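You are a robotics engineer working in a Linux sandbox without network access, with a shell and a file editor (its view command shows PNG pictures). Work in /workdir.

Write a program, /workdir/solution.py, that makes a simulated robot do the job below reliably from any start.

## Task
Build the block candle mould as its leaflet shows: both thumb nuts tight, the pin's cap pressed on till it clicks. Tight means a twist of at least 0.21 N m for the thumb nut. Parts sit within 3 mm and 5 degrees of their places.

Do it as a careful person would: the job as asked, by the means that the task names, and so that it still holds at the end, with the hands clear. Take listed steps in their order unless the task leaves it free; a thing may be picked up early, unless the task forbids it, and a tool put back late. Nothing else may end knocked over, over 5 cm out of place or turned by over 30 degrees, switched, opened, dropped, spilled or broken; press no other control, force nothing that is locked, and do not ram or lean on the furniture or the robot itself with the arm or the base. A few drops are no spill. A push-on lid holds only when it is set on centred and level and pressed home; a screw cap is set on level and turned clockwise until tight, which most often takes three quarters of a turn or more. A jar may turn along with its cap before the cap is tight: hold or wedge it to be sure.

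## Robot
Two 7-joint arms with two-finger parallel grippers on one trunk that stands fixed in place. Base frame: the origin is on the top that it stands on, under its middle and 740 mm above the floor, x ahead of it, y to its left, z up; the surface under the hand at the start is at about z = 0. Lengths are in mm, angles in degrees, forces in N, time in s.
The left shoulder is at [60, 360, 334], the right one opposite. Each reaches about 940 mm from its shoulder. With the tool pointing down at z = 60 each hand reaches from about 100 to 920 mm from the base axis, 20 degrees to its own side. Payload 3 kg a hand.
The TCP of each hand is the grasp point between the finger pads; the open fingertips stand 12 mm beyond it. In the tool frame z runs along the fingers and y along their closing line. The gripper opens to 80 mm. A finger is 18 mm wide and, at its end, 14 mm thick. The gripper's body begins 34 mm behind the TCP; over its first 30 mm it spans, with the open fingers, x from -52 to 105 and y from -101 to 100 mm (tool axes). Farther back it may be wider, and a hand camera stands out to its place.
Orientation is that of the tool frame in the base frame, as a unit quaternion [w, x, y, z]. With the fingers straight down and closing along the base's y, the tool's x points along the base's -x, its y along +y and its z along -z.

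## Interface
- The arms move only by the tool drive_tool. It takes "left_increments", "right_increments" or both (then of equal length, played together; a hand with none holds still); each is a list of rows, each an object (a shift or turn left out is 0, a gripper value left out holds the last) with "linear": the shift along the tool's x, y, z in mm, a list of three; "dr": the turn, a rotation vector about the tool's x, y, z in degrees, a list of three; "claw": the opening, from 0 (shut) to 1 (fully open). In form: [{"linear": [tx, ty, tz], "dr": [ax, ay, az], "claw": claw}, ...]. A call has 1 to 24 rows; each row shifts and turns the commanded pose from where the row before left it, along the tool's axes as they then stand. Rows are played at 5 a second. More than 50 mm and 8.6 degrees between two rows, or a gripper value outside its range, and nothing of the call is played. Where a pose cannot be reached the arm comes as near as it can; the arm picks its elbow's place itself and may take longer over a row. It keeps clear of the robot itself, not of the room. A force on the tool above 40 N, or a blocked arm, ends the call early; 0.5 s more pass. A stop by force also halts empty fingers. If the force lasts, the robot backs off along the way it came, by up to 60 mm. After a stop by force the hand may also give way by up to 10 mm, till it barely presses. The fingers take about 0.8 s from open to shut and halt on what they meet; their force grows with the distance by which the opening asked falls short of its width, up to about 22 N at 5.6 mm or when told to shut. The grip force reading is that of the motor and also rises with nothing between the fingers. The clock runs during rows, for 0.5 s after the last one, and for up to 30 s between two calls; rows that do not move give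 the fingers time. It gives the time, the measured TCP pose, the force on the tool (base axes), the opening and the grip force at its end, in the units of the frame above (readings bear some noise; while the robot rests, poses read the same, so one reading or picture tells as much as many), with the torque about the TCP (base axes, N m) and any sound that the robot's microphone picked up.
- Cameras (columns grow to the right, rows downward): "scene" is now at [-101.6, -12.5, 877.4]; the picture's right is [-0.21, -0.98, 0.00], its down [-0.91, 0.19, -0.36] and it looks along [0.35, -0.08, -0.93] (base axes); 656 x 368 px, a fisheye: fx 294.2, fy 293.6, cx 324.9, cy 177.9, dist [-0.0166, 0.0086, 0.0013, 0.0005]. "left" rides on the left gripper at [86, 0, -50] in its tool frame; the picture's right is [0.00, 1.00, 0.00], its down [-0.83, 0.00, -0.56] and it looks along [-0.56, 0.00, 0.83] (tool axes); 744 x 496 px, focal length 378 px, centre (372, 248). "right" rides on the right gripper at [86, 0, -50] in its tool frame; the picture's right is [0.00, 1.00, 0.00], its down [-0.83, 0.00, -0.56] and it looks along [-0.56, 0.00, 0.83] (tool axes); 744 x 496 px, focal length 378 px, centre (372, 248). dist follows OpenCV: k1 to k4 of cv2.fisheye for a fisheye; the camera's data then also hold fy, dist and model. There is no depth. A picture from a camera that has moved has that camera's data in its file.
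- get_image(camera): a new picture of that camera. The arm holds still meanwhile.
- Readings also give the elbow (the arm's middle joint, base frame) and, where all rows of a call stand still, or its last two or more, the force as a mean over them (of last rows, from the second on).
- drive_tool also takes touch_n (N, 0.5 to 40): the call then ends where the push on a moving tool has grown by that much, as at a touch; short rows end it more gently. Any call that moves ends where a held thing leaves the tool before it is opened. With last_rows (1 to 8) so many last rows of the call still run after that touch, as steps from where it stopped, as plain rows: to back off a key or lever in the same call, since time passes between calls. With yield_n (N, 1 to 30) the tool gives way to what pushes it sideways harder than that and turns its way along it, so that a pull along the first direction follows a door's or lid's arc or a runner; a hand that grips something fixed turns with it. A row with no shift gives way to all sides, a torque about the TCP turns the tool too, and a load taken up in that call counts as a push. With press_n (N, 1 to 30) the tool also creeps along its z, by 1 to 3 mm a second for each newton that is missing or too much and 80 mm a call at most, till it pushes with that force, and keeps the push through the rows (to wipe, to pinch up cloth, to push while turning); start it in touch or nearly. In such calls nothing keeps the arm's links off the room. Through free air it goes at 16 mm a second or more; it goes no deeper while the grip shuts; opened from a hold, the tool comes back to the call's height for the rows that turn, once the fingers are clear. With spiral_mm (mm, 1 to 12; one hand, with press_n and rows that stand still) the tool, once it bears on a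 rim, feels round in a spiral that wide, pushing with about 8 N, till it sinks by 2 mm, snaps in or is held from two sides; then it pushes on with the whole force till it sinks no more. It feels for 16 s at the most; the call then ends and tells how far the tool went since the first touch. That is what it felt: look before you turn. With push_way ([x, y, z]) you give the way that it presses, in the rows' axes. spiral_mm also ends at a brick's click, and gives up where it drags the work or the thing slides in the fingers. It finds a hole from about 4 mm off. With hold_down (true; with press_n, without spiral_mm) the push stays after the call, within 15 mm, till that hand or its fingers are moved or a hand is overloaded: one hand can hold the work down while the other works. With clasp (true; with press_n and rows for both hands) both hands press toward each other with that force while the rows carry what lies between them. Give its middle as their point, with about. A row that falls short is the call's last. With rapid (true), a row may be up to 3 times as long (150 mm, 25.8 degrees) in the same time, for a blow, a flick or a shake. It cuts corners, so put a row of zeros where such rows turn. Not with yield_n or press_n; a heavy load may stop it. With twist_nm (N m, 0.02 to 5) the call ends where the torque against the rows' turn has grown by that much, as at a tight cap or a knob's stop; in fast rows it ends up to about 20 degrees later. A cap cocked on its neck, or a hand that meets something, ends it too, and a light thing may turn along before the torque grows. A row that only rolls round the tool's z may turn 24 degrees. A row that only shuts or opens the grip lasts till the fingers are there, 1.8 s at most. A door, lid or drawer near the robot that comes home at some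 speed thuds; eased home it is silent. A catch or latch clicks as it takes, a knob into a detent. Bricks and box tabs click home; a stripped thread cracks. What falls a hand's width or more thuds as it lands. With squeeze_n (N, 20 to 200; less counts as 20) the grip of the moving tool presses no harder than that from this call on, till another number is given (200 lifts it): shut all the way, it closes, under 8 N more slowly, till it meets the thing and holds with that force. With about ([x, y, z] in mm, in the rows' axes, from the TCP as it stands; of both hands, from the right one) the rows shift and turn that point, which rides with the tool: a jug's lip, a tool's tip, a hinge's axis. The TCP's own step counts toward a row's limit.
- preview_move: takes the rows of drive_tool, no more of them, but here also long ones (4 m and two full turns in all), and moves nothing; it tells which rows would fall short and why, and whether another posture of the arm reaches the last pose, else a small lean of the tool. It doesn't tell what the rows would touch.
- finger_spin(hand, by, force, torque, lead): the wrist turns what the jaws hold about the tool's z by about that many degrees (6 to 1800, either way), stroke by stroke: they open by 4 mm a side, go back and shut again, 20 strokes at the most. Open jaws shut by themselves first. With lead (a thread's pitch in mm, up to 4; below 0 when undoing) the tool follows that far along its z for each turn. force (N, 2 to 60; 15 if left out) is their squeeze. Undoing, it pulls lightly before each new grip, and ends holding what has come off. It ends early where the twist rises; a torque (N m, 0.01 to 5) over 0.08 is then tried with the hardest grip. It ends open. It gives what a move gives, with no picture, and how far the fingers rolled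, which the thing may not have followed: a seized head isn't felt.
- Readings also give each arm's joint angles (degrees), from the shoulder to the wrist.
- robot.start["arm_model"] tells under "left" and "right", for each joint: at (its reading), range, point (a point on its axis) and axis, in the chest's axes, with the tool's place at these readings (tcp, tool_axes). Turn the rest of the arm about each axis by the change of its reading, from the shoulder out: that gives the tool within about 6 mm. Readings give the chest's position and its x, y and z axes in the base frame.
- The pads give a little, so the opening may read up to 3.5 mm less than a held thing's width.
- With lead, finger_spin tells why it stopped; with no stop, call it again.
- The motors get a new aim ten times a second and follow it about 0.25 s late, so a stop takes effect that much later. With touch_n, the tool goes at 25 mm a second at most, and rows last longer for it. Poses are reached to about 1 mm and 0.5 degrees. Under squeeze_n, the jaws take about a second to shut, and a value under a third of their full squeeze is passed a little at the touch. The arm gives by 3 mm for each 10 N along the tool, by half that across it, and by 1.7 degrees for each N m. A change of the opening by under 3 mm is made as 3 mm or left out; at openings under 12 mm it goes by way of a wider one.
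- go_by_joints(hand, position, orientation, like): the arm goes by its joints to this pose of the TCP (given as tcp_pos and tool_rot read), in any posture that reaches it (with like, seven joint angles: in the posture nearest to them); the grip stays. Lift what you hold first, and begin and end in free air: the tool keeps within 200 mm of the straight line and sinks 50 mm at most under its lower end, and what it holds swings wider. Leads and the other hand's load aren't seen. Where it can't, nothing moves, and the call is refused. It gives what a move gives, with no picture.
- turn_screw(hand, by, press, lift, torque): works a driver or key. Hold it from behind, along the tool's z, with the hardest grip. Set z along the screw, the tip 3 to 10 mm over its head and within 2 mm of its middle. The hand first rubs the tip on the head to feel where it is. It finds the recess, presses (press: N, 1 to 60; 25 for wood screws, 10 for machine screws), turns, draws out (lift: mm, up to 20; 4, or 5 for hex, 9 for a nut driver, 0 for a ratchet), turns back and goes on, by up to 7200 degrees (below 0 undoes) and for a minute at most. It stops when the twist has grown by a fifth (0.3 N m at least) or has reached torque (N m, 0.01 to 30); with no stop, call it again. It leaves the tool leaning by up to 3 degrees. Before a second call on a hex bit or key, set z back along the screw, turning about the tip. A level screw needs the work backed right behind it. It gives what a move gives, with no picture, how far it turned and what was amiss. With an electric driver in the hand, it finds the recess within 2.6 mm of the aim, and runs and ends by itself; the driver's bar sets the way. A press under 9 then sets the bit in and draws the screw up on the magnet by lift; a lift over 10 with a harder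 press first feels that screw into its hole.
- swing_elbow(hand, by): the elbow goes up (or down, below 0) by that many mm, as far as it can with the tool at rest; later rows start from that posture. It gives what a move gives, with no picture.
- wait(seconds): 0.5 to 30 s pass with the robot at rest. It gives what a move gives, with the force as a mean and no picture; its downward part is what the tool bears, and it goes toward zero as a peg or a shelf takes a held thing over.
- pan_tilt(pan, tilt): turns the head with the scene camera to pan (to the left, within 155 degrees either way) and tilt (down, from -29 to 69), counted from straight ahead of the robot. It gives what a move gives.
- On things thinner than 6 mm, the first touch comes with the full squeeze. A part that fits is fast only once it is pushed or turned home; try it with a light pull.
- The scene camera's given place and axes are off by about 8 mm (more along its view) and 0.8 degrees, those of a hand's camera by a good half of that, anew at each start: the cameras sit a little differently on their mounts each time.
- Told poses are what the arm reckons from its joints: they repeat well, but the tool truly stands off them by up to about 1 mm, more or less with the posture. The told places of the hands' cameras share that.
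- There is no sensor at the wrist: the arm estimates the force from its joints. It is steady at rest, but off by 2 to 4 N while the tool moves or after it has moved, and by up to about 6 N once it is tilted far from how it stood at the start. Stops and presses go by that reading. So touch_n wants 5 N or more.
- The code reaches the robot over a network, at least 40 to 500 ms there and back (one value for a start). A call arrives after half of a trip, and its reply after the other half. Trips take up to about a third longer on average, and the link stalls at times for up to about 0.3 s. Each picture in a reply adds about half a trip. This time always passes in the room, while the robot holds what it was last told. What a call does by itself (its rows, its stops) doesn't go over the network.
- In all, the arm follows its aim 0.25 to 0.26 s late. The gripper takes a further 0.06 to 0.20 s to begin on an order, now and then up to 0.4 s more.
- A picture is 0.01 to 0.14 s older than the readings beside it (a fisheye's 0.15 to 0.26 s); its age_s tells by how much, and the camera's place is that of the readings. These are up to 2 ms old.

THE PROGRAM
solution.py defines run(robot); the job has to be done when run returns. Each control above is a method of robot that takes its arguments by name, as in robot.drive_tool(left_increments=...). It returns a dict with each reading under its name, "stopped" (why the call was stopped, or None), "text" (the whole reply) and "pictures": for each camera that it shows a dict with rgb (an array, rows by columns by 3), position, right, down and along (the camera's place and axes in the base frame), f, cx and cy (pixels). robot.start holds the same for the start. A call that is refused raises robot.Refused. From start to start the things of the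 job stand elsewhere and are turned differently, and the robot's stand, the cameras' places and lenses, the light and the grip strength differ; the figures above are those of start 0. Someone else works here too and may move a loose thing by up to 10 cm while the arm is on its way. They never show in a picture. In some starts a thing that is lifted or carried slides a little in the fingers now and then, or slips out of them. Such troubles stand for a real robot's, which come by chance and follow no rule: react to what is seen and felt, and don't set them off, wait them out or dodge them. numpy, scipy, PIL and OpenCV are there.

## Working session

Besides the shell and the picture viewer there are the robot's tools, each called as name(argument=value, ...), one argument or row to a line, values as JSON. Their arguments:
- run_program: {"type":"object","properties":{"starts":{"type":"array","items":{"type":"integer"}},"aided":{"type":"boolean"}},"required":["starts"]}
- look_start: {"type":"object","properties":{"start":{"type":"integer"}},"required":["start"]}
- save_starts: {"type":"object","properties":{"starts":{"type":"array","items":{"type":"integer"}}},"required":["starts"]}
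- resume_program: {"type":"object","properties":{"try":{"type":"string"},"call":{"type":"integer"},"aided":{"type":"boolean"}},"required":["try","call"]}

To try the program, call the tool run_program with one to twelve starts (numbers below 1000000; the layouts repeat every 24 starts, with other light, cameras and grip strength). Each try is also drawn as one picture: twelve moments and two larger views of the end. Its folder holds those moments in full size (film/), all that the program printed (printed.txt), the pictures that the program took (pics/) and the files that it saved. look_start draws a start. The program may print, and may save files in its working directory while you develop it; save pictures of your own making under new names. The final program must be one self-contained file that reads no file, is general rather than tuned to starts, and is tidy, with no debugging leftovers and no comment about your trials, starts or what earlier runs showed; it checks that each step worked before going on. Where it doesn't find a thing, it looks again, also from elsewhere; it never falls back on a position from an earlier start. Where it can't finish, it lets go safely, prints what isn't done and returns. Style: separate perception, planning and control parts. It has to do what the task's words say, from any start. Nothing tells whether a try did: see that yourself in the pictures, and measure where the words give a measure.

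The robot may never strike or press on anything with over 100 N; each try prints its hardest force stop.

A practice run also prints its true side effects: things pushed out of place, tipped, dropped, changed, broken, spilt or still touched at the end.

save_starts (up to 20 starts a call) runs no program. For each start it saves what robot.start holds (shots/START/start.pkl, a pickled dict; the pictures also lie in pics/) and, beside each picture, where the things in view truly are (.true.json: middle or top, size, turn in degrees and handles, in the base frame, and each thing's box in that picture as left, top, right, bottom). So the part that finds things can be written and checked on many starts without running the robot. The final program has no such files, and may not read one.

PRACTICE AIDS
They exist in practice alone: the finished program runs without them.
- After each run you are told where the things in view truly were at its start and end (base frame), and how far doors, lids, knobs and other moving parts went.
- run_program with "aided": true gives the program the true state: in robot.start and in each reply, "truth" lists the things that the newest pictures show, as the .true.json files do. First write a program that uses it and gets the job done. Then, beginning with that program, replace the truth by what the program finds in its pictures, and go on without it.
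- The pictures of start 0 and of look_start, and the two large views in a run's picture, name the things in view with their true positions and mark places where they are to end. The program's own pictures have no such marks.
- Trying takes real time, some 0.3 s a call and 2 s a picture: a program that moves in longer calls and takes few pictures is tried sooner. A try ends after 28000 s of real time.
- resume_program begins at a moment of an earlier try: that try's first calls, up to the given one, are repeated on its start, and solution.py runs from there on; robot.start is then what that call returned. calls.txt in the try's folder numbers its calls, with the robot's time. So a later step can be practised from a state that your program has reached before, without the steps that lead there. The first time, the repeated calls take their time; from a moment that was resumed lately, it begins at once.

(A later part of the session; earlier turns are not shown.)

View /workdir/tmp/m.png

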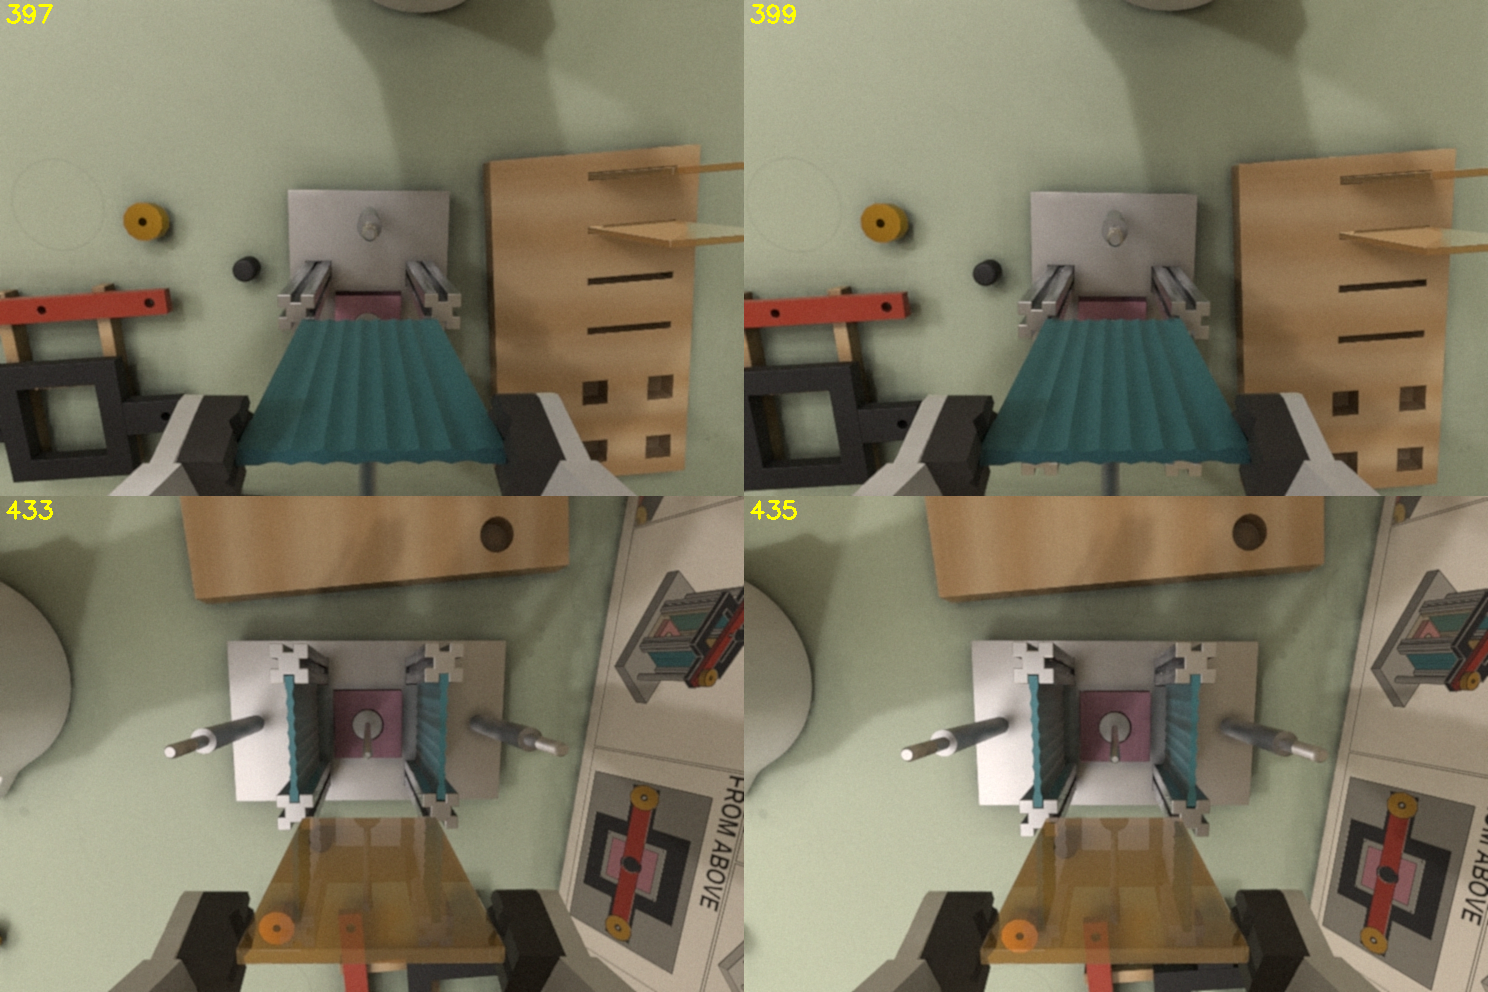

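```bash
cd /workdir && cp tmp/solution_055.py solution.py && wc -l src/* solution.py
```

```text
   176 src/10_geometry.py
   377 src/20_kit.py
   485 src/30_perception.py
   151 src/40_arm_model.py
   514 src/50_planner.py
   308 src/60_control.py
   270 src/70_lookout.py
   430 src/80_job.py
  2686 solution.py
  5397 total
```

```bash
cd /workdir && cat src/80_job*
```

```text
# ================================================================================================
# The job
# ================================================================================================

TIGHT = 0.21  # N m
PATIENCE = 9.0  # the effort after which a step is given up; each try counts 0.3, and its trouble more
GRIP_PUSH = 23.0  # the hardest push on the cap through the grip; the fingers slip on it beyond that


class Builder:
    """Goes through the leaflet's steps, checks each, and tries again where one did not work."""

    def __init__(self, robot, start):
        self.link, self.scene, self.arms = Link(robot), Scene(), {}
        for side in ARM_COSTS:
            model = ArmModel(start['arm_model'][side], np.array(start['chest position']))
            told_mount = inverse(tool_pose(start, side)) @ camera_pose(start['pictures'][side])
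            self.arms[side] = Arm(self.link, side, model, told_mount)
        self.planner = Planner(self.scene, {side: arm.model for side, arm in self.arms.items()})
        self.pilot = Pilot(self.arms, self.planner)
        self.lookout = Lookout(self.scene, self.planner, self.pilot)
        self.seats, self.effort, self.upset = [], Counter(), False

    @property
    def grip(self):
        return next((arm.grip for arm in self.arms.values() if arm.grip), None)

    def build(self):
        if not self.seats:
            self.pilot.begin()
            self.lookout.survey()
            self.seats = leaflet_steps(*self.scene.all_of(BASE))
            checkpoint(self, 'survey')
        make_room = functools.partial(self.make_room, self.planner.elbow_room(self.seats[0].on))
        for chore in (make_room, self.clear_the_way) * (not self.seats[0].part):
            with contextlib.suppress(GivenUp):
                while not self.attempt(chore):
                    pass
        while seat := self.next_seat():
            self.attempt(self.advance, seat)
            checkpoint(self, seat)

    def next_seat(self):
        """The seat that is due, or None. Both nuts go on their studs before either is tightened."""
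        due = [seat for seat in self.seats if not seat.done and not self.can_wait(seat)]
        return min(due, key=lambda seat: (seat.kind is not due[0].kind, bool(seat.part)), default=None)

    def can_wait(self, seat):
        """Whether a nut has been tried so often that the rest of the job is better done without it."""
        return seat.kind is NUT and self.effort[self.advance, seat] > PATIENCE

    def attempt(self, action, *arguments):
        """Makes one try at something, or else the look round that trouble has called for. Gives whether it is done.

        A way that the robot refused is just planned anew.
        """
        task = action, *arguments
        if self.effort[task] > PATIENCE:
            raise GivenUp('one step has failed too often')
        try:
            if self.upset:
                self.recover()
                return False
            self.effort[task] += 0.3
            action(*arguments)
            return True
        except Trouble as trouble:
            print(f'Trouble: {trouble}.')
            if self.pilot.route:
                self.planner.refused += [self.pilot.route] * trouble.blame
            self.effort[task] += trouble.weight or 0.3 * self.upset
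            self.upset |= not isinstance(trouble, Refusal)
            return False

    def recover(self):
        """Takes the hand clear, finds whatever has moved or fallen, and notes which seats have lost their parts."""
        self.withdraw()
        self.lookout.look_round(self.seats)
        for seat in self.seats:
            if seat.part and seat.misfit(seat.part) > 2:
                print(f'The {seat.kind.name} is no longer in its place.')
                seat.part, seat.fast = None, False
        self.upset = False

    def withdraw(self):
        for arm in self.arms.values():
            if arm.has_lost_part:
                thing, arm.grip = arm.grip.thing, None
                print(f'The {thing.kind.name} is no longer in the fingers.')
                thing.put(upright(*arm.tool[:2, 3]))
                thing.astray = True
                self.scene.things.append(thing)
        self.pilot.leave()

    def wind_up(self):
        """Sets down what is still in a hand, parks the arms, and tells what isn't done."""
        for step in (self.withdraw, self.put_away, self.withdraw, self.pilot.park):
            try:
                step()
            except Trouble as trouble:
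                print(f'Trouble: {trouble}.')
        undone = [f'the {seat.kind.name} is not {"fast" if seat.part else "in its place"}'
                  for seat in self.seats if not seat.done] if self.seats else ['nothing is built']
        print(f'Not done: {", ".join(undone)}.' if undone else 'The mould is built.')

    def clear_the_way(self):
        """Moves the small parts that the mould would shut in, or that lie too near the robot for their last move."""
        for kind in (NUT, CAP):
            seats = [seat for seat in self.seats if seat.kind is kind]
            filled = self.seats[:self.seats.index(seats[0])]
            for thing in [self.grip.thing] if self.grip else self.scene.all_of(kind):
                if thing.kind is kind and (self.grip or not self.planner.direct(thing, seats, None, filled)):
                    move = self.planner.relay(thing, seats, self.grip, filled)
                    if move:
                        self.carry_out(move)

    def advance(self, seat):
        """Does the next thing toward having a part in a seat, and fast."""
        if self.grip and (seat.part or self.grip.thing.kind is not seat.kind):
            self.put_away()
        elif seat.part:
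            (self.tighten if seat.kind is NUT else self.push_home)(seat)
        elif not self.accept(seat):
            self.bring_nearer(seat)
            self.accept(seat)

    def spare(self, kind):
        return [thing for thing in self.scene.all_of(kind) if all(thing is not seat.part for seat in self.seats)]

    def accept(self, seat):
        """Counts a seat as filled if the pictures have shown a part well in it."""
        for thing in self.spare(seat.kind):
            if seat.misfit(thing) <= 1:
                seat.part, thing.place, thing.on = thing, inverse(seat.on.pose) @ thing.anchor, seat.on
        return seat.part is not None

    def bring_nearer(self, seat):
        """Moves a part to a seat or toward it: the one in the hand, else one that is out of place, else any."""
        spare = [self.grip.thing] if self.grip else self.spare(seat.kind)
        loose = [thing for thing in spare if not self.grip and not thing.on]
        strays = [thing for thing in spare if thing.fallen or apart(thing.pose, seat.pose) < 30
                  or thing in loose and not self.planner.can_take(thing, self.scene.clutter(thing))]
        for things in (strays, [thing for thing in spare if thing not in strays]):
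            move = self.planner.move(things, [seat], self.grip)
            if move:
                return self.carry_out(move)
            if any(self.drag_out(thing) or self.rake_out(thing) for thing in things if thing in loose):
                self.effort[self.advance, seat] += 1
                return
        if not self.seats[0].part and not self.grip:
            self.make_room(self.planner.elbow_room(seat.on, 360))
        raise NoWay(f'neither arm has a way to take the {seat.kind.name} to its place')

    def drag_out(self, thing):
        """Slides a part that no hand can take into the open with the fingertips. Gives whether there was a way."""
        step, access = self.planner.drag(thing) or (None, None)
        if access:
            log('DRAG', thing.kind.name, thing.middle.round(), step.round())
            arm, _, _ = self.reach(thing, access)
            self.track_down(thing, arm.drag(step))
        return bool(access)

    def rake_out(self, thing):
        """Pushes a part into the open with the bar, while that can still be had. Gives whether there was a way."""
        bar, = self.scene.all_of(BAR)
        move = None if thing is bar or any(seat.fast for seat in self.seats) else self.planner.rake(thing, bar)
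        if move is None:
            return False
        for seat in self.seats[::-1]:
            if seat.part and seat.kind is NUT:
                nut, seat.part = seat.part, None
                return self.lay_aside(nut) or self.rake_out(thing)
            if seat.part is bar:
                seat.part = None
        log('RAKE', thing.kind.name, thing.middle.round(), move.seat.sweep.round())
        arm = self.ready(move.bring.side)
        self.fetch(arm, move)
        self.pilot.enter(move.bring)
        arm.glide(move.bring.above)
        self.lookout.confirm([arm.look()], thing)
        behind = move.seat.pose @ move.twin @ inverse(arm.grip.pose)
        arm.glide(shift(z=18) @ behind)
        arm.glide(behind, pace=4, touch_n=9)
        arm.drive(along(move.seat.sweep)(behind), touch_n=15)
        thing.put(shift(*(arm.tool - behind)[:2, 3] - 4 * unit(move.seat.sweep[:2])) @ thing.pose)
        self.pilot.leave()
        return True

    def track_down(self, thing, step=(0, 0, 0)):
        """Takes the hand away from a part that has slid by about a step or toppled, and looks where it is."""
        thing.put(shift(*step) @ thing.pose)
        thing.astray = True
        self.pilot.leave()
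        self.lookout.hunt(thing, self.seats)

    def put_away(self):
        """Sets down the part in the hand, if there is one."""
        if self.grip:
            self.lay_aside(self.grip.thing)

    def lay_aside(self, thing):
        planner = self.planner
        move = (planner.direct(thing, planner.free_spots(thing), self.grip)
                or planner.direct(thing, planner.bare_spots(thing), self.grip) or planner.tip_over(thing, self.grip))
        if move is None:
            raise NoWay(f'there is no place to set the {thing.kind.name} down')
        self.carry_out(move)

    def carry_out(self, move):
        log('MOVE', move.thing.kind.name, move.bring.side, 'at', move.hold.pose[:3, 3], 'lean', round(tilt_of(move.hold.pose @ FINGERS_DOWN)),
            'drop', move.drop, 'cost', round(move.cost, 1), 'to', move.seat.pose[:3, 3], move.seat.on and move.seat.on.kind.name)
        arm = self.ready(move.bring.side)
        if not arm.grip:
            self.fetch(arm, move)
            if arm.grip.hold is not move.hold:
                return self.carry_out(self.planner.move([move.thing], [move.seat], arm.grip) or move)
        self.pilot.enter(move.bring)
        if move.seat.on:
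            self.fit_in(arm, move)
        else:
            self.set_down(arm, move)
        self.let_go(arm, move)

    def ready(self, side):
        """An arm, with its camera calibrated on the nearer of the large things."""
        arm = self.arms[side]
        if not arm.calibrated:
            large = self.scene.all_of(BASE) + self.scene.all_of(RACK)
            self.lookout.calibrate(arm, min(large, key=lambda thing: apart(thing.pose, shift(*arm.model.shoulder))))
        return arm

    def come_down(self, arm, route, thing):
        """Takes the open hand down a route to a thing, and follows the thing in pictures on the way."""
        planned, views = inverse(thing.pose), []
        for pose in (route.above, route.lifted, route.work):
            views.append(arm.look())
            self.lookout.confirm(views, thing)
            aim = shift(*(thing.pose @ planned @ pose)[:3, 3] - pose[:3, 3]) @ pose
            if thing.kind.period:
                aim = turned_like(aim, yaw_of(thing.pose @ planned))
            if pose is route.work:
                arm.glide(aim, pace=4, touch_n=9)
            else:
                arm.glide(aim)
        return views

    def fetch(self, arm, move):
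        thing = move.thing
        arm.open(opening_for(move.hold, True))
        self.pilot.enter(move.fetch)
        self.come_down(arm, move.fetch, thing)
        arm.shut()
        log('  gripped', arm.opening)
        if abs(arm.opening - move.hold.width + 1.3) > 2.8:
            width = arm.opening
            arm.open(opening_for(move.hold, True))
            raise Trouble(f'the fingers closed to {width:.0f} mm on the {thing.kind.name}')
        held = inverse(arm.tool) @ thing.pose
        if thing.kind is NUT and thing.on:
            Wrench(arm, thing.pose, opening_for(move.hold, False)).undo()
        arm.grip = Grip(arm.side, thing, move.hold, held, arm.opening)
        self.scene.things.remove(thing)
        self.pilot.leave()
        arm.look()

    def hover(self, arm, move):
        """Brings a part over its seat by sight. Gives the tool's pose with the part in the seat."""
        seat, route, views, aside = move.seat, move.bring, [arm.look()], []
        marks = [seat.on, *(guide.part for guide in seat.guides)]

        def home():
            pose = arm.grip.pose
            if not seat.kind.period:
                pose = pose @ turn(z=yaw_of(inverse(route.work @ pose) @ seat.pose @ move.twin))
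            return seat.mouth @ move.twin @ inverse(pose)

        self.lookout.confirm(views, *marks)
        if marks[-1].kind is PIN:  # the part hides the pin's tip, so the hand looks past it from both sides
            arm.glide(route.above)
            for step in (28, -28):
                arm.drive([*between(arm.tool, route.above @ shift(y=step), 10), route.above @ shift(y=step)])
                aside.append(arm.look())
        for height in (None, seat.depth + 15, seat.depth + 6):
            arm.glide(route.above if height is None else shift(z=height) @ home(), pace=12 if height is None else 6)
            views = [*views[-2:], arm.look()]
            self.lookout.confirm([*aside, *views], *marks)
        return home()

    def fit_in(self, arm, move):
        """Leads a part into its seat, feeling for the way in if it is held up, and down to its place."""
        seat, home, clicks = move.seat, self.hover(arm, move), self.link.clicks
        corners, level = seat.kind.shape.corners, home[2, 3]
        foot = carry(arm.grip.pose @ inverse(move.twin), corners[corners[:, 2] < 4.5] * bool(seat.kind.period))
        arm.glide(shift(z=seat.depth + 1.5) @ home, pace=2)
        arm.approach(shift(z=seat.depth + 1.5) @ home, foot)
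        self.probe(arm, level + max(seat.depth - 4.5, -0.5), 3.5 if seat.kind is CAP else 2.5)
        if seat.kind is BAR:  # it has taken the pin's tip, and now goes over the studs
            over_studs = seat.pose @ inverse(seat.mouth) @ home
            arm.drive(between(arm.tool, shift(z=arm.tool[2, 3] - level) @ over_studs, 1))
            self.probe(arm, level + seat.depth - 10.5, 2.5)
        for force in (7, 12):
            arm.sink(level + (move.drop or -3), 3 if move.drop > 5 else 1.5, touch_n=force)
            left = arm.tool[2, 3] - level - move.drop
            log('  down', round(left, 1))
            if left <= (3.5 if seat.kind is CAP else 2):
                break
        else:
            arm.grip.stops += 1
            if arm.grip.stops < 2 or seat.kind not in RACKED:  # else it is let go, and the pictures tell how it sits
                raise Trouble(f'the {seat.kind.name} stopped {left:.0f} mm above its place')
        if seat.kind is CAP:
            if self.link.clicks == clicks:
                arm.press(level - 2.5, GRIP_PUSH)
            seat.fast = self.link.clicks > clicks

    @staticmethod
    def probe(arm, height, reach):
        """Takes a part through the mouth of its seat, and feels round for it if the part is held up."""
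        short = arm.sink(height)
        log('  probe short', round(short, 1))
        if short > 1.8:
            before = arm.tool  # dev
            arm.feel(reach, 8)
            log('  SPIRAL', as_step(inverse(before) @ arm.tool))
            if arm.tool[2, 3] - height > 2.5:
                raise Trouble(f'the {arm.grip.thing.kind.name} is held up at the mouth of its place')

    def set_down(self, arm, move):
        route = move.bring
        arm.glide(route.above)
        arm.glide(route.lifted)
        arm.sink(route.work[2, 3] - 1, 3, touch_n=7)

    def let_go(self, arm, move):
        thing, seat = move.thing, move.seat
        arm.open(opening_for(move.hold, False))
        arm.grip = None
        thing.put(seat.mouth, seat.on)
        self.scene.things.append(thing)
        if seat.tilt is not None:  # it comes to rest by itself
            return self.track_down(thing)
        self.look_back(arm, thing)
        log('  sits', as_step(inverse(seat.pose) @ thing.pose))

    def look_back(self, arm, thing):
        """Takes the hand away, and checks from two heights how a thing was left. Gives the pictures."""
        try:
            self.pilot.leave('above')
            views = [arm.look()]
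            self.pilot.leave()
            views.insert(0, arm.look())
            self.lookout.confirm(views, thing)
        except Trouble:
            thing.astray = True
            raise
        for pin in self.scene.all_of(PIN):
            if thing.kind in RACKED and thing.on and pin.on is thing.on:
                self.lookout.confirm_upright(views, pin)
        return views

    def reach(self, part, access):
        """Takes a hand to a part that stays on its ground. Gives the arm, its opening and its latest pictures."""
        if access is None:
            raise NoWay(f'neither arm has room to work on the {part.kind.name}')
        hold, route = access
        log('ACCESS', route.side, round(tilt_of(hold.pose @ FINGERS_DOWN)), round(route.cost, 1))
        arm, opening = self.ready(route.side), opening_for(hold, False) if hold.width else 0
        arm.open(opening)
        self.pilot.enter(route)
        return arm, opening, self.come_down(arm, route, part.on or part)

    def make_room(self, places):
        """Slides the empty base to the best of some places that a hand can take it to, in as many grips as needed."""
        base = self.seats[0].on
        for step in (np.subtract(place, (*base.pose[:2, 3], 0)) for place in places):
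            if np.linalg.norm(step) < 7:
                return
            access = self.planner.access(base, base.pose, BASE.holds, along(step))
            if access:
                self.slide(base, step, access)
                return self.make_room(places)

    def slide(self, base, step, access):
        arm, opening, _ = self.reach(base, access)
        arm.shut()
        log('  gripped', arm.opening, step)
        before = base.pose
        base.put(shift(*arm.haul(step)) @ before)
        arm.open(opening)
        self.look_back(arm, base)
        if (base.pose - before)[:3, 3] @ unit(step) < 3:
            raise Trouble('the base did not slide')

    def tighten(self, seat):
        """Screws down a nut that sits on its stud, and checks its twist and its height."""
        access = self.planner.access(seat.part, shift(z=-THREAD) @ seat.pose, NUT.holds,
                                     lambda work: stroke_poses(seat.pose, work)[1:])
        arm, opening, views = self.reach(seat.part, access)
        gap = self.lookout.gauge(views, seat.part, shift(z=-THREAD) @ seat.pose, THREAD)
        felt = Wrench(arm, seat.pose, opening).tighten(gap, TIGHT + 0.04)
        views = self.look_back(arm, seat.on)
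        gap = self.lookout.gauge(views, seat.part, shift(z=-THREAD) @ seat.pose, THREAD)
        if gap > 2 or not felt:
            raise Trouble(f'a nut stands {gap:.1f} mm over the bar and {"took" if felt else "did not take"} its twist')
        seat.fast = True

    def push_home(self, seat):
        """Presses with the shut fingers on a cap that sits on the pin, till it clicks."""
        clicks = self.link.clicks
        arm, _, _ = self.reach(seat.part, self.planner.access(seat.part, seat.part.pose, CAP_PUSHES))
        level = arm.tool[2, 3] - 4
        arm.sink(level - 1)
        arm.press(level - 4, 36)
        self.pilot.leave()
        seat.fast = self.link.clicks > clicks
        if not seat.fast:
            raise Trouble('the cap did not click')


def run(robot):
    builder = Builder(robot, robot.start)
    try:
        builder.build()
    except (Impasse, Trouble) as reason:
        print(f'Giving up: {reason}.')
    except (ArithmeticError, LookupError, ValueError) as error:
        print(f'Giving up: a reckoning failed with {error!r}.')
    builder.wind_up()
```

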